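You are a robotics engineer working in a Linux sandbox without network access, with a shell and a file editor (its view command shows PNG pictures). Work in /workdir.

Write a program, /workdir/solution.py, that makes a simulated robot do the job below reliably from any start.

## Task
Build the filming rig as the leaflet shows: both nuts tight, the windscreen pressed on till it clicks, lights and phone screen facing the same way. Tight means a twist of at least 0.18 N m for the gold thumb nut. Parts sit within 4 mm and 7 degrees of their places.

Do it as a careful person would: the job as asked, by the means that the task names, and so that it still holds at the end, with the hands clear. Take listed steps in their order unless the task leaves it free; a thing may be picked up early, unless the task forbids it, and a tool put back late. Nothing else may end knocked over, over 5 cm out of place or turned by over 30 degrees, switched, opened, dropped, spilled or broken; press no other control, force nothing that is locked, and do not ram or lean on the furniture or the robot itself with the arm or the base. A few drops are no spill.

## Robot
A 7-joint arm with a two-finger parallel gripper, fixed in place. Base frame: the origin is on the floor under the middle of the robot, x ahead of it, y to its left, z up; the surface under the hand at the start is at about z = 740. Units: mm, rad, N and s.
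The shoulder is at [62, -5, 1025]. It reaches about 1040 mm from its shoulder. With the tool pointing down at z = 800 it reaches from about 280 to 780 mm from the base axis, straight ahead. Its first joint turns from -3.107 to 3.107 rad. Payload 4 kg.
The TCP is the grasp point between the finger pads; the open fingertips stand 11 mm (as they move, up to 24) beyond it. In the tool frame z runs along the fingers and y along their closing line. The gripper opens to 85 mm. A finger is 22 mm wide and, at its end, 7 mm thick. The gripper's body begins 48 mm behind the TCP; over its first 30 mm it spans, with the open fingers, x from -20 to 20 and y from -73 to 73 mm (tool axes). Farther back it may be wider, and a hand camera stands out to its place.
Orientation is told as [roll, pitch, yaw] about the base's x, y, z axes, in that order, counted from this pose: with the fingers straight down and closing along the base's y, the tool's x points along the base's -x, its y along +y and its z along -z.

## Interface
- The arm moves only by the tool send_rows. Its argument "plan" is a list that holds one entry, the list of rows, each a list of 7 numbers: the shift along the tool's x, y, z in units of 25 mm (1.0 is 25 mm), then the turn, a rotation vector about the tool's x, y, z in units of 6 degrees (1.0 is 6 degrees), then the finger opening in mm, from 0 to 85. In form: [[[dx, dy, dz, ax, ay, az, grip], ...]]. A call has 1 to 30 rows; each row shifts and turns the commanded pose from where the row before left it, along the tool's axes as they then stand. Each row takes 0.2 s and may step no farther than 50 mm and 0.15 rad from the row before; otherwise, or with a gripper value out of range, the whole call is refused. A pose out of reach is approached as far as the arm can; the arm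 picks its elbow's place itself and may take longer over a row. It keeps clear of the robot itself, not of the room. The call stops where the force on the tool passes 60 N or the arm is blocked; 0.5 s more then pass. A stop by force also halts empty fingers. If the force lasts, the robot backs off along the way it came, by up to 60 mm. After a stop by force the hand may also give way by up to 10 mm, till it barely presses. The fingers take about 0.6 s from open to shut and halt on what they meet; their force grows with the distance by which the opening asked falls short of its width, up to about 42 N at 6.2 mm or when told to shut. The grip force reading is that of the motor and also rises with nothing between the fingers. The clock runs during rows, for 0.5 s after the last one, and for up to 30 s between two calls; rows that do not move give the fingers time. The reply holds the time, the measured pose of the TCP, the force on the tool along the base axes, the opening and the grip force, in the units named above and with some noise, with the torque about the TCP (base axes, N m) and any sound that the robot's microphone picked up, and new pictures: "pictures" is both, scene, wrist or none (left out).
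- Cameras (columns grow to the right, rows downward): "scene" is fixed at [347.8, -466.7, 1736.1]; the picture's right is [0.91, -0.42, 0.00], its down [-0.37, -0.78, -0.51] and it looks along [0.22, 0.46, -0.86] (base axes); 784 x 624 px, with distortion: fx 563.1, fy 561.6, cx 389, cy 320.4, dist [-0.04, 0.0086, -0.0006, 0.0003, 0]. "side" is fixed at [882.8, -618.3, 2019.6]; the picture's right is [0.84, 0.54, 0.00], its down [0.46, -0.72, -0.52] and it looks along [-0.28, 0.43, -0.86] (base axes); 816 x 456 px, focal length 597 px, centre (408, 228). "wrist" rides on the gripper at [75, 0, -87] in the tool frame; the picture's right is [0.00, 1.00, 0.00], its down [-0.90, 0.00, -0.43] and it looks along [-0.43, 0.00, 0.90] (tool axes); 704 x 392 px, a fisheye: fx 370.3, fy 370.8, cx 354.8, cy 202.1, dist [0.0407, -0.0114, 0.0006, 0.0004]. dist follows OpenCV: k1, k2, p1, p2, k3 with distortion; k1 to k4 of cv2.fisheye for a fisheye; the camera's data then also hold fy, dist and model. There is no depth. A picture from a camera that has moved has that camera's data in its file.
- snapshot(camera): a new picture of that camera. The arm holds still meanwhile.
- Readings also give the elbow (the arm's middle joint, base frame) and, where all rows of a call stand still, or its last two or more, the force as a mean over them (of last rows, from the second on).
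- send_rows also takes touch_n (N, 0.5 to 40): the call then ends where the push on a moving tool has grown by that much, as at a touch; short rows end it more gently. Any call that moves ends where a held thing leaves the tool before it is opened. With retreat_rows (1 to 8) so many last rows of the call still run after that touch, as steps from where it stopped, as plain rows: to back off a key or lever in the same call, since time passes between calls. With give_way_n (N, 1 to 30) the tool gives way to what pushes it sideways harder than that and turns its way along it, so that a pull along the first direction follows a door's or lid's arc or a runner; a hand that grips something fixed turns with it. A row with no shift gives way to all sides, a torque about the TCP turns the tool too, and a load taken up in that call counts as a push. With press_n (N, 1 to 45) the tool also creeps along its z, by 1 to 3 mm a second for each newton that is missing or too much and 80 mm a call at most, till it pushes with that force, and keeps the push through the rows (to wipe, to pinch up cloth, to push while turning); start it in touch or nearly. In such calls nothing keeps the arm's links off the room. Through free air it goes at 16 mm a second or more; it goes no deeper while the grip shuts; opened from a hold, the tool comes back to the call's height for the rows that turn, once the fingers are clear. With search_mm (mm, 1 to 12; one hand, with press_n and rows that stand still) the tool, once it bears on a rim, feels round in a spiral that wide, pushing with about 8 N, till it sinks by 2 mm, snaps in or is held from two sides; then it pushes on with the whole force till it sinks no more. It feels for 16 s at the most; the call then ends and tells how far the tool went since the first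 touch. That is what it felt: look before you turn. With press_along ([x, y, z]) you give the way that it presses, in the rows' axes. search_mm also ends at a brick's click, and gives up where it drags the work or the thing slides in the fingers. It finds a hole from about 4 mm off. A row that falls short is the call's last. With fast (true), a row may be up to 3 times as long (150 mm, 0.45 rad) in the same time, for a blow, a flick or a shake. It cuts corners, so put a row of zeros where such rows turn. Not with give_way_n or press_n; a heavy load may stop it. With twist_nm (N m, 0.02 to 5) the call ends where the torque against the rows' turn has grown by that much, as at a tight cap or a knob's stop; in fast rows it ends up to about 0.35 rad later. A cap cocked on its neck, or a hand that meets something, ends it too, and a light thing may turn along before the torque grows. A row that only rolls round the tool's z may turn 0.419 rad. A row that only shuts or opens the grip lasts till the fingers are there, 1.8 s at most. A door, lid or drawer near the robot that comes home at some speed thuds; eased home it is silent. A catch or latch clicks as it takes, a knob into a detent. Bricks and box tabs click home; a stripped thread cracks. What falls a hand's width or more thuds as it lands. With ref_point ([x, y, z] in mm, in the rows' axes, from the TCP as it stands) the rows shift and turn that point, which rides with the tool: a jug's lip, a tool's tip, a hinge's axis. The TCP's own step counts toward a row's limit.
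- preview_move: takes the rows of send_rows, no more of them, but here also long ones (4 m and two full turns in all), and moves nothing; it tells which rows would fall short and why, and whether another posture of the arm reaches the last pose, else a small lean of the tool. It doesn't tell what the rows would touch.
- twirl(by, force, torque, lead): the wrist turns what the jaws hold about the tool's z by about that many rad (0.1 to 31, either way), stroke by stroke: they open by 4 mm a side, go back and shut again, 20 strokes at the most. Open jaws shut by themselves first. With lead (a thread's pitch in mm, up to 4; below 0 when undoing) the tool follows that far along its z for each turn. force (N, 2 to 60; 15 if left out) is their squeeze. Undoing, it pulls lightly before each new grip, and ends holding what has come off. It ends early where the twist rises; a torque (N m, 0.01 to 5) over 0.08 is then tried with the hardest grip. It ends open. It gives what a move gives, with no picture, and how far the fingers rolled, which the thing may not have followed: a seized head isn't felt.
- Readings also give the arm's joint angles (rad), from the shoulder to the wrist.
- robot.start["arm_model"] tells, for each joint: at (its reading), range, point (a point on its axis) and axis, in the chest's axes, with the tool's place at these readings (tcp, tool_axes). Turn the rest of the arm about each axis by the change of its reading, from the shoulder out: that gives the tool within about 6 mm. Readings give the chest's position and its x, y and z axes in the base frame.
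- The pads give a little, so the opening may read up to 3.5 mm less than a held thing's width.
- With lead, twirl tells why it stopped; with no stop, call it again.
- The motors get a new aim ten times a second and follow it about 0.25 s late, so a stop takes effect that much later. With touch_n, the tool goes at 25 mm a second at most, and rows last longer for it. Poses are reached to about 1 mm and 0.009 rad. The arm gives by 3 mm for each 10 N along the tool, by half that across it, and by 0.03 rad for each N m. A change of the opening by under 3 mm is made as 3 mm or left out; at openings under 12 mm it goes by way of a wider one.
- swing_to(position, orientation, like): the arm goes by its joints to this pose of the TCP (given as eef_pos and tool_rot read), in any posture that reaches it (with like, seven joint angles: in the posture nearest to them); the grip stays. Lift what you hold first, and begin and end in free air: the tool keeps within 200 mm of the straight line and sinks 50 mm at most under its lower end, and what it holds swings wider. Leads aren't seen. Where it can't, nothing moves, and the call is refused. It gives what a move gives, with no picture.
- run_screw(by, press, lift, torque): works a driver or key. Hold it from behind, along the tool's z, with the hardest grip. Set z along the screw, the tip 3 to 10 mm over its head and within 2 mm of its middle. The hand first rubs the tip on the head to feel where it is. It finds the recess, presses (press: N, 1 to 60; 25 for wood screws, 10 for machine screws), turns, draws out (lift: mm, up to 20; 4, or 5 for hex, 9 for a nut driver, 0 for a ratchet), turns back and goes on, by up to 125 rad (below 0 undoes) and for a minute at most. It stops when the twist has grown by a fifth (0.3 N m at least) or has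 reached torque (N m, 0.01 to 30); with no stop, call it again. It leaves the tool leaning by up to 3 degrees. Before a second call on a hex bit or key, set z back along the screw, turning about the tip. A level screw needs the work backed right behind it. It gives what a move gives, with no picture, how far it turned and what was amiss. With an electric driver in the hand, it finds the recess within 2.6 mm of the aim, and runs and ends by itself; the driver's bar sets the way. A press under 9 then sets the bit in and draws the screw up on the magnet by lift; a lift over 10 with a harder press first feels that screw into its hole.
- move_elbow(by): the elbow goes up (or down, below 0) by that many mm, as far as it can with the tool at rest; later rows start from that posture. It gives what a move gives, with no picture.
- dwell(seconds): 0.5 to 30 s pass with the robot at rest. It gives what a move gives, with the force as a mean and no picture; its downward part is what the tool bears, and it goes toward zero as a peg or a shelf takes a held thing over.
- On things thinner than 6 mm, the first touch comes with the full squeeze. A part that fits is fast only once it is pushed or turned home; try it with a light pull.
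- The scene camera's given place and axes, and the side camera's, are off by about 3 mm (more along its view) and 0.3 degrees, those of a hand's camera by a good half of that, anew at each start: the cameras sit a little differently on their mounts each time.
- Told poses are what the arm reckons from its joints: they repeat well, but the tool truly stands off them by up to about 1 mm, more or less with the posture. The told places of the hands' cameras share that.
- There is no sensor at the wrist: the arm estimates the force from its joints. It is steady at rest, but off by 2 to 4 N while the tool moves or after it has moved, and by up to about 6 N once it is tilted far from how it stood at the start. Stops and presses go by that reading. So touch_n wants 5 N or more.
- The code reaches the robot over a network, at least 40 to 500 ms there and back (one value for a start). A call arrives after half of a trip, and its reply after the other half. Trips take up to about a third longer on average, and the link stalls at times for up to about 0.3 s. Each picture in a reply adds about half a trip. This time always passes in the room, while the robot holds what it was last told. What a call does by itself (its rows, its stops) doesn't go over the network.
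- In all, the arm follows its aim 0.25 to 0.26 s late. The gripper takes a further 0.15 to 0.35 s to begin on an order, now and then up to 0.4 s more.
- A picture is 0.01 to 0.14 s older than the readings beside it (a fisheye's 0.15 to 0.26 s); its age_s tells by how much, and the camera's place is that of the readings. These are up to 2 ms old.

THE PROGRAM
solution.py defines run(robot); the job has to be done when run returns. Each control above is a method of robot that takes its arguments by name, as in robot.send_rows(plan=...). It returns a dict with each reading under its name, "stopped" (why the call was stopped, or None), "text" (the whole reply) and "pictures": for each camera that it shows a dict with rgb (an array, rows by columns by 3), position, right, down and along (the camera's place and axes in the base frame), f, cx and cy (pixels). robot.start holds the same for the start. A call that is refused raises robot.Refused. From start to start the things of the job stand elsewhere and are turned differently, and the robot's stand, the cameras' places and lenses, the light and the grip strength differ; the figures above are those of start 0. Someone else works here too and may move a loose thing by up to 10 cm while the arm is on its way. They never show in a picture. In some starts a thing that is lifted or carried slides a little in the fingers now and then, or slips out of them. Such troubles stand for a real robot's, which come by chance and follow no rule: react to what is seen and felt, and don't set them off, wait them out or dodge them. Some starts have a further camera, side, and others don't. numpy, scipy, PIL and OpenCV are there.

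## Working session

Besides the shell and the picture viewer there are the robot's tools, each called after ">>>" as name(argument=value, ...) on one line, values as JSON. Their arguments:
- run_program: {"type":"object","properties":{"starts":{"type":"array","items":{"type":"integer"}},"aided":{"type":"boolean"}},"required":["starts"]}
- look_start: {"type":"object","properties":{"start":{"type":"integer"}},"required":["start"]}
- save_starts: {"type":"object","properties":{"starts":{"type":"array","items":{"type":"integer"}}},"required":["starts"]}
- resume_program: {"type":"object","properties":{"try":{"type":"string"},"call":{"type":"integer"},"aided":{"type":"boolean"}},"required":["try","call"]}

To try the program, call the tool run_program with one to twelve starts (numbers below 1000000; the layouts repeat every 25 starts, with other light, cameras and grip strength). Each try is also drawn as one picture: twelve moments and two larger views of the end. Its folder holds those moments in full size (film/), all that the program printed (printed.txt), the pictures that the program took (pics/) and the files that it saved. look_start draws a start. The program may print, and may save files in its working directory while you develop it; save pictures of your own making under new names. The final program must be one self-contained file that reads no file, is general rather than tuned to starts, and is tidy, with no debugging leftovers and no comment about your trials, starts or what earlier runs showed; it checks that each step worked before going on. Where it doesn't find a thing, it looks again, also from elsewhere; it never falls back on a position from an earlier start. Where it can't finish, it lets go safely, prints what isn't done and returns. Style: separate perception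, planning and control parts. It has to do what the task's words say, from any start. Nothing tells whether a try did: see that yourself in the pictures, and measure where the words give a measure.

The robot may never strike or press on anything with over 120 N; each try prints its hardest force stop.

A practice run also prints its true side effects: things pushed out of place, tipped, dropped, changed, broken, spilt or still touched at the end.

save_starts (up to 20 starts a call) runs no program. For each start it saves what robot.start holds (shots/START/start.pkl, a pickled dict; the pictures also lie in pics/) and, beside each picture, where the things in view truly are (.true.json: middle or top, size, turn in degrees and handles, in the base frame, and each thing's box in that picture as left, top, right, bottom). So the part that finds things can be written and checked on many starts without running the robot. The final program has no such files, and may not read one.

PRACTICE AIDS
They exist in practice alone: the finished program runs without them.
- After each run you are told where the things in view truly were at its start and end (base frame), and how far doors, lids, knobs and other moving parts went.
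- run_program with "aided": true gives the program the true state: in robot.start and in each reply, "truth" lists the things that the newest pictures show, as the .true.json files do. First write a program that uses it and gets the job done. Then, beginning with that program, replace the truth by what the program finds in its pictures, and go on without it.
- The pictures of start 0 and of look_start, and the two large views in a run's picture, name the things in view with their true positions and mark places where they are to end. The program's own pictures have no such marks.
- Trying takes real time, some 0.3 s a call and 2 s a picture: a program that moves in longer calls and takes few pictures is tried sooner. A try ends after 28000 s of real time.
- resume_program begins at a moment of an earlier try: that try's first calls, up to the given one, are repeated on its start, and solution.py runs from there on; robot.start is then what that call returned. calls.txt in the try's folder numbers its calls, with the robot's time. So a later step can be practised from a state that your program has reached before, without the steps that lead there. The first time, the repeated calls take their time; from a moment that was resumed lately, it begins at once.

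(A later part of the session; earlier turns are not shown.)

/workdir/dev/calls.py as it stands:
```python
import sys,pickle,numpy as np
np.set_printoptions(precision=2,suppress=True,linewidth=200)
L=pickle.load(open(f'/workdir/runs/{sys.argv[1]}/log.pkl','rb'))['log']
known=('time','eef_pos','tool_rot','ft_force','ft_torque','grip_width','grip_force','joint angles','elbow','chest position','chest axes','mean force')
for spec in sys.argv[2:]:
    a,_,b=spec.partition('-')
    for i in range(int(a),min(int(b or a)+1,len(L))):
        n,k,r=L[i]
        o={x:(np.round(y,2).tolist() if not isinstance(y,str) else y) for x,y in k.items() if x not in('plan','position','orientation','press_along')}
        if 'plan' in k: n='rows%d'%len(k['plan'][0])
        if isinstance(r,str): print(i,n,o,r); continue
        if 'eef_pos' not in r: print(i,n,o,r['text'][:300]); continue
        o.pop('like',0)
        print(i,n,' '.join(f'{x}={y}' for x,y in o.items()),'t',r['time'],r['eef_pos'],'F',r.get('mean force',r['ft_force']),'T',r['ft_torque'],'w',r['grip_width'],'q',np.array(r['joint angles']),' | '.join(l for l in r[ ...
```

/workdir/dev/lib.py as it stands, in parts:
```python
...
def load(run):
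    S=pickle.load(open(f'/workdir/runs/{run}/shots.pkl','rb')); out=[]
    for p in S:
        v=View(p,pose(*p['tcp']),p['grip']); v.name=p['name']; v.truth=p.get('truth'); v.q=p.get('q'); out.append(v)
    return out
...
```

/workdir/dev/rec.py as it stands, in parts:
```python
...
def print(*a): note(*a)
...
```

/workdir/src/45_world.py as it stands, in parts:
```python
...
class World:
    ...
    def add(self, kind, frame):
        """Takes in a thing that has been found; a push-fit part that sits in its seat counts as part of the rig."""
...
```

```bash
cd /workdir; cat src/80_fitting.py src/47_closeup.py
```

```text
# =====================================================================================
# Control: fitting a part into its seat
# =====================================================================================

THREAD_PITCH, NUT_TORQUE, LEAST_NUT_ROLL = 1.25, 0.3, 20.0
GRIP_PUSH, FIRMEST_PUSH = 24.0, 52.0
OVERRUN = 11.0    # the arm gives, so it aims this far beyond a place at which it expects a touch
NUDGES = ((0, 0), (0, 0), (1.5, 0), (-1.5, 0), (0, 0), (0, 1.5), (0, -1.5), (3, 0), (0, 0), (-3, 0), (1.5, 1.5), (-1.5, -1.5))


def has_clicked(arm):
    return arm.heard('click', 'snap')


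def looks_seated(worker, thing):
    fit = fit_in_seat(worker.world, thing, [worker.look()])
    return fit.score > 0.42 and fit.amount > 15 and -4 < fit.frame[2, 3] - thing.frame[2, 3] < 2.5


def press_on(worker, thing, force):
    """Presses on a seated part's top with the fingertips; gives how far it was felt to stand above its place."""
    arm, (touch, opening) = worker.arm, pressing_pose(worker.world, thing)
    above = shifted(touch, (HOVER + thing.seat.entry) * Z)
    worker.set_fingers(opening)
    worker.travel(above)
    arm.rest(3)
    idle = arm.force
    if arm.lower(above[2, 3] - touch[2, 3] + OVERRUN):
        arm.push(force, idle, touch[2, 3] - (9 if thing.kind is WINDSCREEN else 4))
    short = arm.tool[2, 3] - touch[2, 3]
    arm.move(above, speed=100)
    return short


def press_home(worker, thing):
    """Presses on a part until it is felt, or heard, to be home. One that will not go home has to be fitted anew."""
    for force in (thing.seat.push, min(1.35 * thing.seat.push, FIRMEST_PUSH)):
        short = press_on(worker, thing, force)
        if has_clicked(worker.arm) if thing.kind is WINDSCREEN else -4 < short < 2.5:
            return
    if short > 3:
        thing.frame, thing.seat = shifted(thing.frame, short * Z), None
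        raise Setback(f'the {thing.kind.name} does not go home')
    if short < -4 and not looks_seated(worker, thing):
        worker.lose(thing)


def check_rig(worker):
    """Looks over the parts on the bar: one that has fallen out is lost, one that may not be home is pressed on."""
    world, views = worker.world, worker.look_at_rig()
    for thing in [thing for thing in world.things if thing.seat]:
        on_top = thing.seat.push and thing.seat.host is not BASE
        if on_top and has_fallen(world, thing, views):
            worker.lose(thing)
        if not thing.checked or (on_top and stands_proud(world, thing, views)):
            thing.checked = True
            press_home(worker, topmost(world, thing))


class Fitting:
    """Brings the held part into its seat, makes it fast, and checks that it sits there."""

    def __init__(self, worker, target):
        self.worker, self.arm, self.world, self.load = worker, worker.arm, worker.world, worker.load
        self.seat, self.kind, self.host = target.seat, target.seat.kind, worker.world.the(target.seat.host)
        self.in_host = inv(self.host.frame) @ target.frame
        self.views = []
        self.home = None           # the tool's pose once the part is in its seat
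        self.idle = None           # the force reading in free air
        self.voids = 0             # how often the part has been lowered without meeting anything

    @property
    def target(self):
        return Target(self.host.frame @ self.in_host, self.seat)

    @property
    def short(self):
        """How far the held part still is above its place."""
        return self.arm.tool[2, 3] - self.home[2, 3]

    def run(self):
        self.insert()
        if not self.seat.panel:
            self.arm.push(12, self.idle, self.home[2, 3] + 1)
            self.worker.let_go(shifted(self.target.frame, self.short * Z))
            return
        firm = self.screw_down() if self.kind is NUT else self.push_home()
        thing = self.worker.let_go(self.host.frame @ pose(self.seat.place), self.seat)
        if not (looks_seated(self.worker, thing) and firm):
            press_home(self.worker, thing)
        thing.checked = True

    def hover(self):
        """The tool's pose just above the seat, for the way that the part now sits in the fingers."""
        if self.load.has_slid:
            space, frame = Space(self.world), self.target.frame
            targets = [Target(alike, self.seat) for alike in sorted(self.kind.alike(frame), key=lambda f: angle_between(f, frame))]
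            target = next((target for target in targets if still_fits(space, self.load.grasp, target)), None)
            if not target:
                raise Setback(f'the {self.kind.name} sits badly in the fingers')
            self.in_host = inv(self.host.frame) @ target.frame
        return shifted(self.target.frame @ inv(self.load.in_hand), self.target.drop * Z)

    def look(self):
        """Looks at the held part and at the host that is to take it; tells whether the host is where it was."""
        view, in_hand = self.worker.look_at_load()
        self.views = self.views[-2:] + [view]
        fit = examine(self.host.kind, self.host.frame, self.views, self.world.solids(self.host), HOSTING, (7, 4, 2.5, 2))
        if rating(fit) > ABSENT:
            self.world.move(self.host, fit.frame)
        self.home, self.idle = self.target.frame @ inv(in_hand), self.arm.force
        return fit.score > 0.35

    def look_from_the_side(self):
        stands = vantages(Space(self.world), self.worker.body(), self.hover(), self.host, self.world.solids(self.host))
        self.worker.travel(stands[0] if stands else self.hover())
        self.views = []
        return self.look()

    def find_host(self, first):
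        """Makes sure of where the host is: at first a look from the side may do, else the whole rig is looked over."""
        if not (first and self.look_from_the_side()):
            views = self.worker.look_at_rig()
            if not self.look_from_the_side() and self.host.seat and any(
                    fault(self.world, self.host, views) for fault in (has_fallen, stands_proud)):
                raise Setback(f'the {self.host.kind.name} has come out of its seat')

    def take_aim(self):
        for _ in range(4):
            if self.load.in_doubt:
                self.worker.show_load()
            self.worker.travel(self.hover())
            self.look()
            if not self.load.in_doubt and norm(self.hover()[:3, 3] - self.arm.aim[:3, 3]) < 3:
                return True
        return False

    def lower(self):
        """Lowers the part until it meets something. The filter's rails end below the top of the light's face,
        so it comes down in front of that face and is laid against it."""
        arm, front = self.arm, -self.host.frame[:3, 1]
        if self.host.kind is FILL_LIGHT:
            arm.move_by(2.5 * front, speed=20)
            if arm.lower(HOVER + 3):
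                return True
            arm.move_by(-3.2 * front, speed=15)
        return arm.lower(arm.aim[2, 3] - self.home[2, 3] + OVERRUN)

    def enter(self, nudge, firmly, feel_round):
        """Lowers the part onto its seat; tells whether it has gone in."""
        arm, inside = self.arm, self.seat.inside
        aside = unit(self.home[:3, 1] * (1, 1, 0))
        arm.move(shifted(self.home, self.target.drop * Z + nudge[0] * np.cross(Z, aside) + nudge[1] * aside), speed=40)
        touched = self.lower()
        self.worker.check_hold()
        if not touched:
            self.voids += 1
            return False
        if self.short > inside and firmly:
            arm.push(min(self.seat.push, 18 if self.kind.stands else 12), self.idle, self.home[2, 3] + 1)
        if self.short > inside and feel_round:
            arm.rest(3, press_n=12, search_mm=3, press_along=(-arm.tool[2, :3]).tolist())
            arm.aim = arm.tool
        self.worker.check_hold()
        doubtful = firmly and not self.kind.stands and abs(self.short) > 1.5
        return -6 < self.short < inside and not (doubtful and self.has_given_way())

    def has_given_way(self):
        """Whether a flat part, instead of going in, has been pushed back or swung aside between the pads."""
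        in_hand = self.worker.look_at_load()[1]
        off = (self.arm.tool @ in_hand - self.target.frame)[:3, 3]
        return self.load.in_doubt and (off[2] > self.seat.inside or norm(off[:2]) > 10)

    def insert(self):
        """A part that can stand is soon given up, to be taken anew. A flat one gets more attempts, and gentler ones,
        since it easily pivots between the pads."""
        for attempt, nudge in enumerate(NUDGES[:7] if self.kind.stands else NUDGES):
            if attempt in (1, 4, 8):
                self.worker.show_load()
            if attempt % 4 == 0:
                self.find_host(first=not attempt)
            if self.take_aim():
                self.arm.sounds.clear()
                if self.enter(nudge, firmly=self.kind.stands or attempt > 0, feel_round=attempt in (4, 8)):
                    return
                self.arm.move_by(max(self.target.drop - self.short, HOVER) * Z, speed=40)
                if self.voids > 1 and self.host.seat and self.host.kind is not BAR:
                    self.worker.lose(self.host)
        raise Setback(f'the {self.kind.name} did not go in')

    def push_home(self):
        """Pushes the part in as hard as the fingers hold it; tells whether that has surely brought it home.
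        The battery may sit too tight for that."""
        force = min(self.seat.push, GRIP_PUSH)
        felt = self.arm.push(force, self.idle, self.home[2, 3] - 3)
        if self.kind is WINDSCREEN:
            return has_clicked(self.arm)
        return felt > force - 4 and abs(self.short) < 2 and not self.load.has_slid and self.kind is not BATTERY

    def screw_down(self):
        """Turns the nut until it is tight; since the twist reading is noisy, last strokes with the hardest grip make
        sure of that. A nut that jams early, or never tightens, is taken off again."""
        arm, rolled = self.arm, 0.0
        for _ in range(6):
            rolled += arm.twirl(by=31, force=20, torque=NUT_TORQUE, lead=THREAD_PITCH)
            if arm.stopped_by('torque asked') and rolled > LEAST_NUT_ROLL:
                arm.twirl(by=3, force=60, torque=2 * NUT_TORQUE)
                return True
        for _ in range(5):
            arm.twirl(by=-31, force=40, lead=-THREAD_PITCH)
            if arm.reply['stopped']:
                break
        arm.grip(0)
        self.worker.check_hold()
        if arm.move_by(self.target.drop * Z, speed=25, touch_n=8):
            raise Setback('the thumb nut did not run down its thread')
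        return False

# =====================================================================================
# Perception: following things from close by
# =====================================================================================

RESTING = springs((5, 5, 0.6), (0.002, 0.002, 0.1))
STANDING = springs((5, 5, 0.6), (0.005, 0.005, 0.03))
HOSTING = springs((1.5, 1.5, 0.5), (0.005, 0.005, 0.02))
SEATED = springs((0.8, 0.8, 4), (0.03, 0.03, 0.03))


def visible_share(thing, views, others):
    """How much of a thing the best of the views shows."""
    points = apply(thing.frame, thing.kind.skin[::max(1, len(thing.kind.skin) // 40)])
    others = others.near(thing.middle, thing.kind.radius + 150)
    return max(view.shows(points, others).mean() for view in views)


def refit(world, thing, views):
    """A new fit of a thing that should be about where it was."""
    stiffness = STANDING if thing.seat or is_stored(thing) else RESTING
    others = world.solids(thing)
    fit = examine(thing.kind, thing.frame, views, others, stiffness, (7, 4, 2.5, 2))
    if rating(fit) < 0.6:
        fit = polished(thing.kind, fit, views, others, stiffness, 2.5)
    return right_way_up(thing.kind, fit, views, others, bias=4) if tilt_of(thing.frame) > 1 else fit


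def find_again(world, thing, views, doubt=CERTAIN):
    """Refits a thing; if that rates below `doubt`, it is also searched for round its place."""
    fit = refit(world, thing, views)
    if rating(fit) < doubt and not thing.seat and not is_stored(thing):
        elsewhere = world.search_near(thing.kind, thing.middle, 140, views, thing, *world.riders(thing))
        if rating(elsewhere) > max(1.15 * rating(fit), CONVINCING):
            return replace(elsewhere, frame=thing.kind.nearest_alike(elsewhere.frame, thing.frame))
    return fit


def note_changes(world, views, *left_out, doubt=ABSENT):
    """Checks all that the views show well and takes note of what has been moved.
    Gives the things that were found elsewhere, and those that were not found."""
    moved, gone = [], []
    for thing in world.things:
        near = [view for view in views if norm(view.eye - thing.middle) < 600]
        in_rig = thing.seat or (thing.kind is BASE and world.riders(thing))
        if in_rig or thing in left_out or not near or visible_share(thing, near, world.solids(thing)) < 0.7:
            continue
        fit = find_again(world, thing, near, doubt)
        if rating(fit) < ABSENT:
            gone.append(thing)
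        elif rating(fit) > CONVINCING and displacement(thing, fit.frame) > 8:
            world.move(thing, fit.frame)
            moved.append(thing)
    return moved, gone


def follow_rig(world, views):
    """Finds the base again, together with all that has been fitted to it."""
    base, shape = world.the(BASE), Shape(4)
    parts = [base, *world.riders(base)]
    for part in parts:
        shape.join(part.kind.shape, inv(base.frame) @ part.frame)
    rig = Thing(Kind('rig', shape), base.frame)
    fit = find_again(World(world.table, [rig] + [t for t in world.things if t not in parts]), rig, views)
    if rating(fit) > PRESENT:
        world.move(base, BASE.nearest_alike(fit.frame, base.frame))


def fit_in_seat(world, thing, views):
    return examine(thing.kind, thing.frame, views, world.solids(thing), SEATED)


def has_fallen(world, thing, views):
    """Whether a part of the rig is plainly not in its seat, or is hardly seen there but lies near by."""
    fit = fit_in_seat(world, thing, views)
    return rating(fit) < ABSENT and (
        (fit.score < 0.14 and fit.amount > 80)
        or rating(world.search_near(thing.kind, thing.middle, 250, views, thing, *world.riders(thing))) > CONVINCING)


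def stands_proud(world, thing, views):
    """Whether a part of the rig is seen to stand too high in its seat."""
    others = world.solids(thing)
    fits = [examine(thing.kind, shifted(thing.frame, up * Z), views, others, HOSTING) for up in (0, 2, 4, 7, 10, 13, 16)]
    return max(map(rating, fits[2:])) > max(1.08 * max(map(rating, fits[:2])), PRESENT)
```

```bash
cd /workdir; export OMP_NUM_THREADS=1 OPENBLAS_NUM_THREADS=1; cat runs/043_start264/notes.txt | tail -60 | cut -c1-220; python3 - <<'P'
import pickle
L=pickle.load(open('runs/043_start264/log.pkl','rb'))['log']
print(len(L))
for i,(n,k,r) in enumerate(L):
    if isinstance(r,str): print(i,n,r[:300]); 
P
```

```text
[238]   width 18.0
[239]   learn [-0.3  -0.26  0.06] [ 0.16 -0.1   0.12]  T[-0.8 -0.   2.4] t0
[245] SOUND thud
[246] DROPPED ring light
[246] Setback: the ring light slipped out of the fingers.
[251]   NEAR ring light 0.12(0.17/0.72/247) [ -18.54  -19.89 -153.27] tilt 51  T[12.1 15.5 26.2] t0
[251] REVIEW
[259] REFUSED swing_to it found no way there; nothing moved
[264] Setback: the arm was stopped on its way.
[264] REVIEW
[273] REFUSED swing_to it found no way there; nothing moved
[278] Setback: the arm was stopped on its way.
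[278] REVIEW
[287] REFUSED swing_to it found no way there; nothing moved
[292] Setback: the arm was stopped on its way.
[292] REVIEW
[301] REFUSED swing_to it found no way there; nothing moved
[306] Setback: the arm was stopped on its way.
[306] REVIEW
[315] REFUSED swing_to it found no way there; nothing moved
[320] Setback: the arm was stopped on its way.
[320] REVIEW
[329] REFUSED swing_to it found no way there; nothing moved
[334] Setback: the arm was stopped on its way.
[334] REVIEW
[343] REFUSED swing_to it found no way there; nothing moved
[348] Setback: the arm was stopped on its way.
[348] REVIEW
[357] REFUSED swing_to it found no way there; nothing moved
[362] Setback: the arm was stopped on its way.
[362] REVIEW
[371] REFUSED swing_to it found no way there; nothing moved
[376] Setback: the arm was stopped on its way.
[376] REVIEW
[385] REFUSED swing_to it found no way there; nothing moved
[390] Setback: the arm was stopped on its way.
[390] REVIEW
[399] REFUSED swing_to it found no way there; nothing moved
[404] Setback: the arm was stopped on its way.
[404] REVIEW
[405] REFUSED swing_to it found no way there; nothing moved
[407] REFUSED swing_to it found no way there; nothing moved
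[417] REFUSED swing_to it found no way there; nothing moved
[422] Setback: the arm was stopped on its way.
[422] REVIEW
[431] REFUSED swing_to it found no way there; nothing moved
[436] Setback: the arm was stopped on its way.
[436] REVIEW
[445] REFUSED swing_to it found no way there; nothing moved
[450] Setback: the arm was stopped on its way.
[450] REVIEW
[459] REFUSED swing_to it found no way there; nothing moved
[464] Setback: the arm was stopped on its way.
[464] REVIEW
[473] REFUSED swing_to it found no way there; nothing moved
[478] Setback: the arm was stopped on its way.
[478] REVIEW
[487] REFUSED swing_to it found no way there; nothing moved
[492] Setback: the arm was stopped on its way.
[493] Not done: these parts are not fitted: ring light (step 5), microphone (step 6), phone (step 6), light filter (step 6), pop shield (step 7), windscreen (step 7).
494
12 swing_to it found no way there; nothing moved
259 swing_to it found no way there; nothing moved
273 swing_to it found no way there; nothing moved
287 swing_to it found no way there; nothing moved
301 swing_to it found no way there; nothing moved
315 swing_to it found no way there; nothing moved
329 swing_to it found no way there; nothing moved
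343 swing_to it found no way there; nothing moved
357 swing_to it found no way there; nothing moved
371 swing_to it found no way there; nothing moved
385 swing_to it found no way there; nothing moved
399 swing_to it found no way there; nothing moved
405 swing_to it found no way there; nothing moved
407 swing_to it found no way there; nothing moved
417 swing_to it found no way there; nothing moved
431 swing_to it found no way there; nothing moved
445 swing_to it found no way there; nothing moved
459 swing_to it found no way there; nothing moved
473 swing_to it found no way there; nothing moved
487 swing_to it found no way there; nothing moved
```

```bash
cd /workdir; cat src/50_kinematics.py; cat dev/rec.py; cat dev/brief.sh
```

```text
# =====================================================================================
# Planning: the arm's postures
# =====================================================================================

UPPER_ARM, FOREARM, WRIST_TO_TCP = 420.8, 314.3, 309.5
JOINT_LOW = np.array([-2.95, -2.1, -2.95, 0.33, -2.9, 0.12, -2.85])
JOINT_HIGH = np.array([2.95, 2.1, 2.95, 2.47, 2.9, 1.97, 2.85])
FINGERS_DOWN = np.diag([-1.0, 1.0, -1.0])


def tool_of(joints):
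    """Where the tool stands at these joint angles."""
    q = joints
    upper = turn(q[0] * Z) @ turn(q[1] * Y)
    fore = upper @ turn(-q[2] * Z) @ turn(q[3] * Y)
    hand = fore @ turn(-q[4] * Z) @ turn(q[5] * Y) @ turn((math.pi - q[6]) * Z)
    return pose(SHOULDER + UPPER_ARM * upper[:, 2] + FOREARM * fore[:, 2] + WRIST_TO_TCP * hand[:, 2], hand)


def posture(tool):
    """The joint angles, with the elbow up and the wrist bent down, that give this tool pose.
    None if it is out of reach, or where the wrist would tip over to the other side."""
    x, y, z = tool[:3, 3] - WRIST_TO_TCP * tool[:3, 2] - SHOULDER
    bend = (x * x + y * y + z * z - UPPER_ARM ** 2 - FOREARM ** 2) / (2 * UPPER_ARM * FOREARM)
    if not math.cos(JOINT_HIGH[3]) < bend < math.cos(JOINT_LOW[3]) or math.hypot(x, y) < 130:
        return None
    q1, q4 = math.atan2(y, x), math.acos(bend)
    q2 = math.atan2(math.hypot(x, y), z) - math.atan2(FOREARM * math.sin(q4), UPPER_ARM + FOREARM * bend)
    m = turn(-(q2 + q4) * Y) @ turn(-q1 * Z) @ tool[:3, :3]
    q = np.array([q1, q2, 0, q4, -math.atan2(m[1, 2], m[0, 2]), math.acos(min(m[2, 2], 1)), math.atan2(m[2, 1], m[2, 0])])
    return q if ((q > JOINT_LOW) & (q < JOINT_HIGH)).all() and (m[0, 2] > 0.05 or abs(m[1, 2]) > 0.48) else None


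def strain_of(joints):
    """Grows as the joints near the ends of their ranges, and as the wrist straightens or bends outward."""
    slack = np.minimum(joints - JOINT_LOW, JOINT_HIGH - joints) / np.array([1, 1, 1, 0.4, 1.2, 0.45, 1.2])
    return float(np.maximum(1 - slack, 0) ** 2 @ (1, 1, 1, 1, 1, 2.5, 1) + 2 * max(abs(joints[4]) - 1.4, 0))


def strain_along(*tools):
    """The greatest strain on the way through these tool poses; infinite if the arm cannot go that way."""
    chain = []
    for tool in tools:
        joints = posture(tool)
        if joints is None or (chain and np.abs(joints - chain[-1]).max() > 1.0):
            return math.inf
        chain.append(joints)
    return max(map(strain_of, chain))


def blend(a, b, share):
    """The pose that lies this share of the way from a to b."""
    rotvec = rotvec_of(b[:3, :3] @ a[:3, :3].T)
    return pose(a[:3, 3] + share * (b[:3, 3] - a[:3, 3]), turn(share * rotvec) @ a[:3, :3])


def camera_stand(eye, bearing, lean):
    """The tool pose that puts the hand camera at the eye, leaning from straight down toward the bearing."""
    along = heading(bearing) * math.sin(lean) - Z * math.cos(lean)
    right = heading(bearing - math.pi / 2)
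    return pose(eye, np.array([right, np.cross(along, right), along]).T) @ inv(CAMERA_MOUNT)

# ---------------- dev: recording and resuming ----------------
import pickle, traceback, time as _time, base64
np.set_printoptions(precision=2, suppress=True, linewidth=170)
KINDS = {k.name: k for k in list(globals().values()) if isinstance(k, Kind)}
DEV = dict(log=[], states={}, notes=['-'], worker=None)
def note(*a):
    DEV['notes'].append('[%d] ' % (len(DEV['log']) - 1) + ' '.join(str(round(x, 2)) if isinstance(x, float) else str(x) for x in a))
    if DEV.get('echo'): _print(DEV['notes'][-1])
_print = print
def print(*a): note(*a)
def state_of(w):
    return dict(table=w.world.table, mount=w.mount_error, scene=w.scene_error, things=[(t.kind.name, t.frame.copy(), SEATS.index(t.seat) if t.seat else None) for t in w.world.things])
def restore(w, s):
    w.world.table, w.mount_error, w.scene_error = s['table'], s['mount'], s.get('scene', np.eye(4))
    w.world.things = [Thing(KINDS[n], f, None if i is None else SEATS[i], checked=True) for n, f, i in s['things']]
    w.world.origins = {t.kind: t.frame[:3, 3] for t in w.world.things}
def strip(r):
    return {**r, 'pictures': {k: {a: b for a, b in p.items() if a != 'rgb'} for k, p in (r.get('pictures') or {}).items()}}
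class Recorder:
    def __init__(s, robot):
        s.robot, s.start, s.Refused = robot, robot.start, robot.Refused
        if 'scene' not in s.start['pictures']: s.start = {**s.start, 'pictures': {**s.start['pictures'], **robot.snapshot(camera='scene')['pictures']}}
        DEV['log'].append(('start', {}, strip(s.start)))
    def __getattr__(s, name):
        def call(**k):
            t0 = _time.time()
            if len(DEV['log']) > 1600: note('CAPPED'); raise KeyboardInterrupt
            try: r = getattr(s.robot, name)(**k)
            except s.Refused as e:
                DEV['log'].append((name, k, str(e))); note('REFUSED', name, e); raise
            DEV['log'].append((name, k, dict(strip(r), real=_time.time() - t0)))
            if 'heard' in r['text']: note('SOUND', r.get('heard'))
            return r
        return call
def hook(owner, name, after=None, before=None):
    d = globals(); f = d[name] if owner is None else getattr(owner, name)
    def g(*a, **k):
        try: before and before(*a, **k)
        except Exception: note('HOOK', traceback.format_exc()[-200:])
        r = f(*a, **k)
        try: after and after(r, *a, **k)
        except Exception: note('HOOK', traceback.format_exc()[-200:])
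        return r
    if owner is None: d[name] = g
    else: setattr(owner, name, g)
def delta(a, b, p=(0, 0, 0)): return '%s %s' % (apply(b, p) - apply(a, p), rotvec_of(b[:3, :3] @ a[:3, :3].T) / DEG)
def brief(f): return '%.2f(%.2f/%.2f/%.0f)' % (rating(f), f.score, f.colour, f.amount)
TN = {'base':'rig base','bar':'rig bar','microphone':'pencil mic','phone':'purple phone','leaflet':'rig leaflet'}
def terr(kind, frame):
    r = next((r for n, k, r in [e for e in DEV['log'] if e][::-1] if not isinstance(r, str) and r.get('truth')), None)
    c = [t for t in r['truth'] if TN.get(kind.name, kind.name) in t['name']] if r else []
    if not c: return ''
    m = apply(frame, kind.middle); t = min(c, key=lambda t: norm(m - t['centre']))
    return ' T%s t%d' % ((t['centre'] - m).round(1), t['tilt'])
hook(None, 'note_changes', lambda r, *a, **k: (DEV.update(quiet=0), (r[0] or r[1]) and note('  CHANGES', [[t.kind.name for t in x] for x in r])), lambda *a, **k: DEV.update(quiet=1))
hook(None, 'refit', lambda r, w, t, v: (not DEV.get('quiet') or rating(r) < 0.2) and note('  refit', t.kind.name, brief(r), delta(t.frame, r.frame, t.kind.middle), terr(t.kind, r.frame)))
hook(World, 'search_near', lambda r, w, k, p, *a, **o: note('  NEAR', k.name, brief(r), apply(r.frame, k.middle) - p, 'tilt', round(tilt_of(r.frame) / DEG), terr(k, r.frame)))
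hook(Outline, 'locate', lambda r, o, h, v, *a, **k: note('  load', 'SLIP' if r[1] else '', delta(h, r[0]), terr(o.kind, v.tool @ r[0])))
hook(Outline, 'learn', lambda r, o, h, v: note('  learn', delta(h, r), terr(o.kind, v.tool @ r)))
hook(Outline, 'measure', lambda r, o, h, v, s: note('  SHOWN', None) if r is None else note('  SHOWN', delta(h, r), terr(o.kind, v.tool @ r)))
hook(None, 'plan_site', lambda r, *a: note('site', r and (r[0][0, 0], r[1], [t.kind.name for t in r[2]]), 'cpu', _time.process_time()))
hook(Fitting, 'enter', lambda r, f, *a, **k: note('  enter', r, a, list(k.values()), 'short', float(f.short), f.arm.tool[:2, 3] - f.home[:2, 3]))
hook(Fitting, 'push_home', lambda r, f: note('  home', r, float(f.short)))
hook(Fitting, 'screw_down', lambda r, f: note('  screwed', r, float(f.short), f.arm.reply['stopped']))
hook(None, 'fit_in_seat', lambda r, w, t, v: note('  seated', t.kind.name, brief(r), delta(t.frame, r.frame), terr(t.kind, t.frame)))
hook(None, 'examine', lambda r, k, fr, v, o, st, *a, **b: st is HOSTING and note('  host', k.name, brief(r), delta(fr, r.frame, k.middle), terr(k, r.frame)))
hook(None, 'press_on', lambda r, w, t, f: note('  PRESSED', t.kind.name, float(f), 'short', float(r), w.arm.sounds))
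hook(None, 'stands_proud', lambda r, w, t, v: r and note('  PROUD', t.kind.name))
hook(None, 'has_fallen', lambda r, w, t, v: r and note('  FALLEN', t.kind.name))
hook(Arm, 'push', lambda r, a, f, i, fl: note('    push %d felt %.1f over floor %.1f' % (f, r, a.tool[2, 3] - fl)))
hook(Arm, 'twirl', lambda r, a, **k: note('    twirl', float(r), a.reply['stopped']))
hook(Worker, 'first_survey', lambda r, w: note('survey', [k.name for k in w.world.missing()]))
hook(Worker, 'shove', before=lambda w, t, p: note('SHOVE', t.kind.name, 'top' if p.on_top else 'behind', p.shift, round(tilt_of(p.start, -Z) / DEG)))
hook(Worker, 'review', before=lambda w: note('REVIEW'))
hook(Worker, 'lay_down', before=lambda w, t=None: note('lay down' if t else 'PARK'))
def _save(j, seats):
    w, i = j.worker, SEATS.index(seats[0])
    DEV['states']['c%d' % (len(DEV['log']) - 1)] = (len(DEV['log']) - 1, state_of(w))
    DEV['states'].setdefault(i, (len(DEV['log']) - 1, state_of(w)))
    if i >= STOP: raise KeyboardInterrupt
    note('=== seat', i, seats[0].kind.name, 't', w.arm.reply['time'], 'cpu', _time.process_time())
hook(Job, 'advance', before=_save)
hook(Worker, '__init__', lambda r, w, *a: DEV.update(worker=w))
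hook(Worker, 'take', before=lambda w, t, g: note('take', t.kind.name, 'cost', float(g.cost), 'w', g.width, 'tilt', round(tilt_of(g.tool_at(t.kind, t.frame), -Z) / DEG), 'up-tilt', round(tilt_of(g.hand, -Z) / DEG)))
hook(Worker, 'close_on', lambda r, w, *a: note('  width', w.arm.opening))
_survey, _room = Worker.first_survey, Job.make_room
Worker.first_survey = lambda w: restore(w, pickle.loads(base64.b64decode(STATE))) if STATE else _survey(w)
Job.make_room = lambda j: STATE or _room(j)
_run = run
def run(robot):
    try: _run(Recorder(robot))
    except KeyboardInterrupt: pass
    except Exception: note(traceback.format_exc()[-900:])
    if DEV['worker']: DEV['states']['end'] = (len(DEV['log']) - 1, state_of(DEV['worker']))
    if not DEV.get('echo'):
        pickle.dump(dict(log=DEV['log'], states=DEV['states'], state0=STATE), open('log.pkl', 'wb'))
        open('notes.txt', 'w').write('\n'.join(DEV['notes']) + '\n')
        _print(DEV['notes'][-1][-200:])
#!/bin/bash
# brief.sh RUN... : only the unusual lines
for r in "$@"; do echo "## $r"; grep -E "Setback|SLIP|SHOWN|CHANGES|REVIEW|SHOVE|PARK|PRESSED|enter False|home False|screwed False|HOOK|PROUD|FALLEN|Traceback|Error|site.*Drag|Not done|SOUND" /workdir/runs/$r/notes.txt | grep -vE "SOUND.*snap" | cut -c1-${W:-120} | head -${N:-30}; done
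```

```bash
cd /workdir; export OMP_NUM_THREADS=1 OPENBLAS_NUM_THREADS=1; python3 dev/calls.py 043_start264 8-15 257-266 | cut -c1-420; python3 - <<'P'
import pickle,numpy as np,glob
np.set_printoptions(precision=2,suppress=True,linewidth=200)
L=pickle.load(open('runs/043_start264/log.pkl','rb'))['log']
print(L[259][1]); 
am=L[0][2].get('arm_model')
print({k:v for k,v in am.items() if k!='joints'} if am else None)
for j in am['joints']: print(j)
# all refusals across runs
import collections
for f in sorted(glob.glob('runs/0[34]*/log.pkl')):
    L=pickle.load(open(f,'rb'))['log']
    seen=set()
    for i,e in enumerate(L):
        if e and isinstance(e[2],str) and e[0]=='swing_to':
            key=tuple(np.round(e[1]['like'],1))
            if key not in seen:
                seen.add(key); print(f[5:17],i,np.round(e[1]['position']),np.round(e[1]['like'],2),e[2][:50])
P
```

```text
8 rows2 pictures=wrist t 18.2 [414.0, 63.9, 1056.7] F [-1.72, -0.32, -0.65] T [0.02, -0.1, -0.22] w 29.9 q [ 0.18 -0.21  0.01  2.15 -0.01  0.68  0.02] joints allow a turn about the tool's z of: [1.92, -4.538]
9 swing_to  t 20.6 [398.6, -121.5, 1056.7] F [-1.1, 0.6, -1.1] T [-0.09, 0.0, -0.32] w 29.9 q [-0.33 -0.22  0.02  2.15 -0.01  0.68  0.01] 
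10 rows2  t 22.4 [398.7, -121.2, 1056.8] F [-1.1, 0.58, -1.13] T [-0.08, 0.0, -0.32] w 85.1 q [-0.33 -0.22  0.02  2.15 -0.    0.68  0.01] joints allow a turn about the tool's z of: [0.175, -4.538]
11 rows2 pictures=wrist t 23.5 [398.7, -121.2, 1056.8] F [-1.11, 0.6, -1.14] T [-0.1, 0.02, -0.31] w 85.1 q [-0.33 -0.22  0.02  2.15 -0.    0.68  0.01] joints allow a turn about the tool's z of: [0.175, -4.538]
12 swing_to {'like': [-0.87, -0.22, 0.0, 2.15, 0.0, 0.67, -0.0]} it found no way there; nothing moved
13 rows7  t 26.1 [292.7, -274.6, 1056.8] F [2.0, 0.1, -0.6] T [0.06, 0.56, -0.42] w 85.1 q [-0.54 -0.23  0.26  2.16  0.15  0.68 -0.15] joints allow a turn about the tool's z of: [0.0, -0.524]
14 rows2 pictures=wrist t 27.3 [293.1, -274.3, 1056.8] F [1.93, 0.11, -0.63] T [0.04, 0.55, -0.42] w 85.1 q [-0.54 -0.23  0.25  2.16  0.15  0.68 -0.16] joints allow a turn about the tool's z of: [0.0, -0.524]
15 swing_to  t 30.3 [527.2, -359.9, 1107.5] F [-2.4, 1.6, -0.5] T [-0.27, -0.14, -0.19] w 85.1 q [-0.64  0.33  0.03  1.37 -0.01  0.96  0.  ] 
257 swing_to  t 976.8 [398.8, -121.5, 1056.0] F [-1.1, 0.3, -1.3] T [-0.11, 0.23, -0.4] w 85.1 q [-0.33 -0.22  0.02  2.15 -0.01  0.67  0.02] 
258 rows2 pictures=wrist t 978.0 [398.9, -121.2, 1056.3] F [-1.05, 0.23, -1.28] T [-0.1, 0.24, -0.4] w 85.1 q [-0.33 -0.22  0.02  2.15 -0.    0.67  0.01] joints allow a turn about the tool's z of: [1.047, -4.538]
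259 swing_to {'like': [-0.87, -0.22, 0.0, 2.15, 0.0, 0.67, -0.0]} it found no way there; nothing moved
260 rows7  t 980.6 [293.5, -274.1, 1056.8] F [-0.8, -0.6, -1.3] T [0.0, 0.15, -0.22] w 85.1 q [-0.54 -0.23  0.26  2.16  0.14  0.68 -0.14] joints allow a turn about the tool's z of: [0.0, -0.524]
261 rows2 pictures=wrist t 981.8 [293.6, -274.4, 1055.6] F [-0.92, -0.83, -1.39] T [0.03, 0.13, -0.15] w 85.1 q [-0.54 -0.23  0.26  2.16  0.14  0.68 -0.15] joints allow a turn about the tool's z of: [0.0, -0.524]
262 rows2  t 982.9 [293.6, -274.3, 1076.6] F [-1.8, -2.0, -2.6] T [0.12, -0.07, -0.25] w 85.1 q [-0.5  -0.26  0.28  2.11  0.16  0.76 -0.17] out of reach, approached as far as the arm can: row 1 (row 1: the arm would meet the robot's body; short by 5.0 mm and 0.0 rad) | joints allow a turn about the tool's z of: [0.0, 0.0]
263 rows2  t 983.9 [293.5, -274.4, 1076.9] F [-1.8, -2.0, -3.0] T [0.07, -0.08, -0.22] w 85.1 q [-0.5  -0.26  0.28  2.1   0.16  0.76 -0.16] out of reach, approached as far as the arm can: row 1 (row 1: the arm would meet the robot's body; short by 15.0 mm and 0.0 rad) | joints allow a turn about the tool's z of: [0.0, 0.0]
264 rows1  t 984.9 [293.5, -274.4, 1076.9] F [-1.8, -2.0, -3.0] T [0.07, -0.08, -0.22] w 85.1 q [-0.5  -0.26  0.28  2.1   0.16  0.76 -0.16] out of reach, approached as far as the arm can: row 1 (row 1: the arm would meet the robot's body; short by 31.0 mm and 0.0 rad) | joints allow a turn about the tool's z of: [0.0, 0.0]
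265 swing_to  t 986.9 [418.9, -29.5, 1076.8] F [-0.5, -1.8, -1.3] T [0.19, 0.0, -0.24] w 85.1 q [-0.11 -0.24 -0.01  2.1  -0.02  0.75  0.03] 
266 swing_to  t 989.9 [333.9, 232.1, 1077.0] F [-3.0, -2.6, -0.5] T [0.33, -0.37, -0.2] w 85.1 q [ 0.71 -0.24  0.01  2.1   0.01  0.74  0.  ] 
{'position': [293.5578911066931, -274.32382959747497, 1056.3158670058317], 'orientation': [2.220446049250313e-16, 0.5318664625997163, 2.275926373907647], 'like': [-0.8656662796821456, -0.21825000541503925, 0.0, 2.1537056659861973, 2.9823295307023173e-16, 0.6742705304189188, -5.361489995921537e-16]}
{'at': [-0.6147, 0.28676, 0.17558, 1.64742, -0.05288, 1.21231, -2.33979], 'range': [[-3.05433, 3.05433], [-2.19911, 2.19911], [-3.05433, 3.05433], [0.03491, 2.53073], [-3.05433, 3.05433], [-2.04204, 2.04204], [-3.05433, 3.05433]], 'point': [[60.0, 0.0, -128.4], [56.9, -4.4, 0.0], [101.8, -43.9, 201.8], [154.9, -73.7, 403.3], [295.1, -209.5, 329.8], [364.2, -280.6, 292.6], [364.4, -280.5, 125.2]], 'axis': [[0.0, 0.0, 1.0], [0.5767, 0.8169, 0.0], [-0.231, 0.1631, -0.9592], [0.7047, 0.7078, -0.0494], [-0.6512, 0.6729, 0.351], [0.7186, 0.6954, 0.0001], [0.0001, -0.0002, 1.0]], 'slides': [False, False, False, False, False, False, False], 'tcp': [364.3, -280.4, -16.9], 'tool_axes': [[-1.0, 0.0, 0.0001], [0.0, 1.0, 0.0002], [-0.0001, 0.0002, -1.0]]}Traceback (most recent call last):
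  File "<stdin>", line 7, in <module>
KeyError: 'joints'
```

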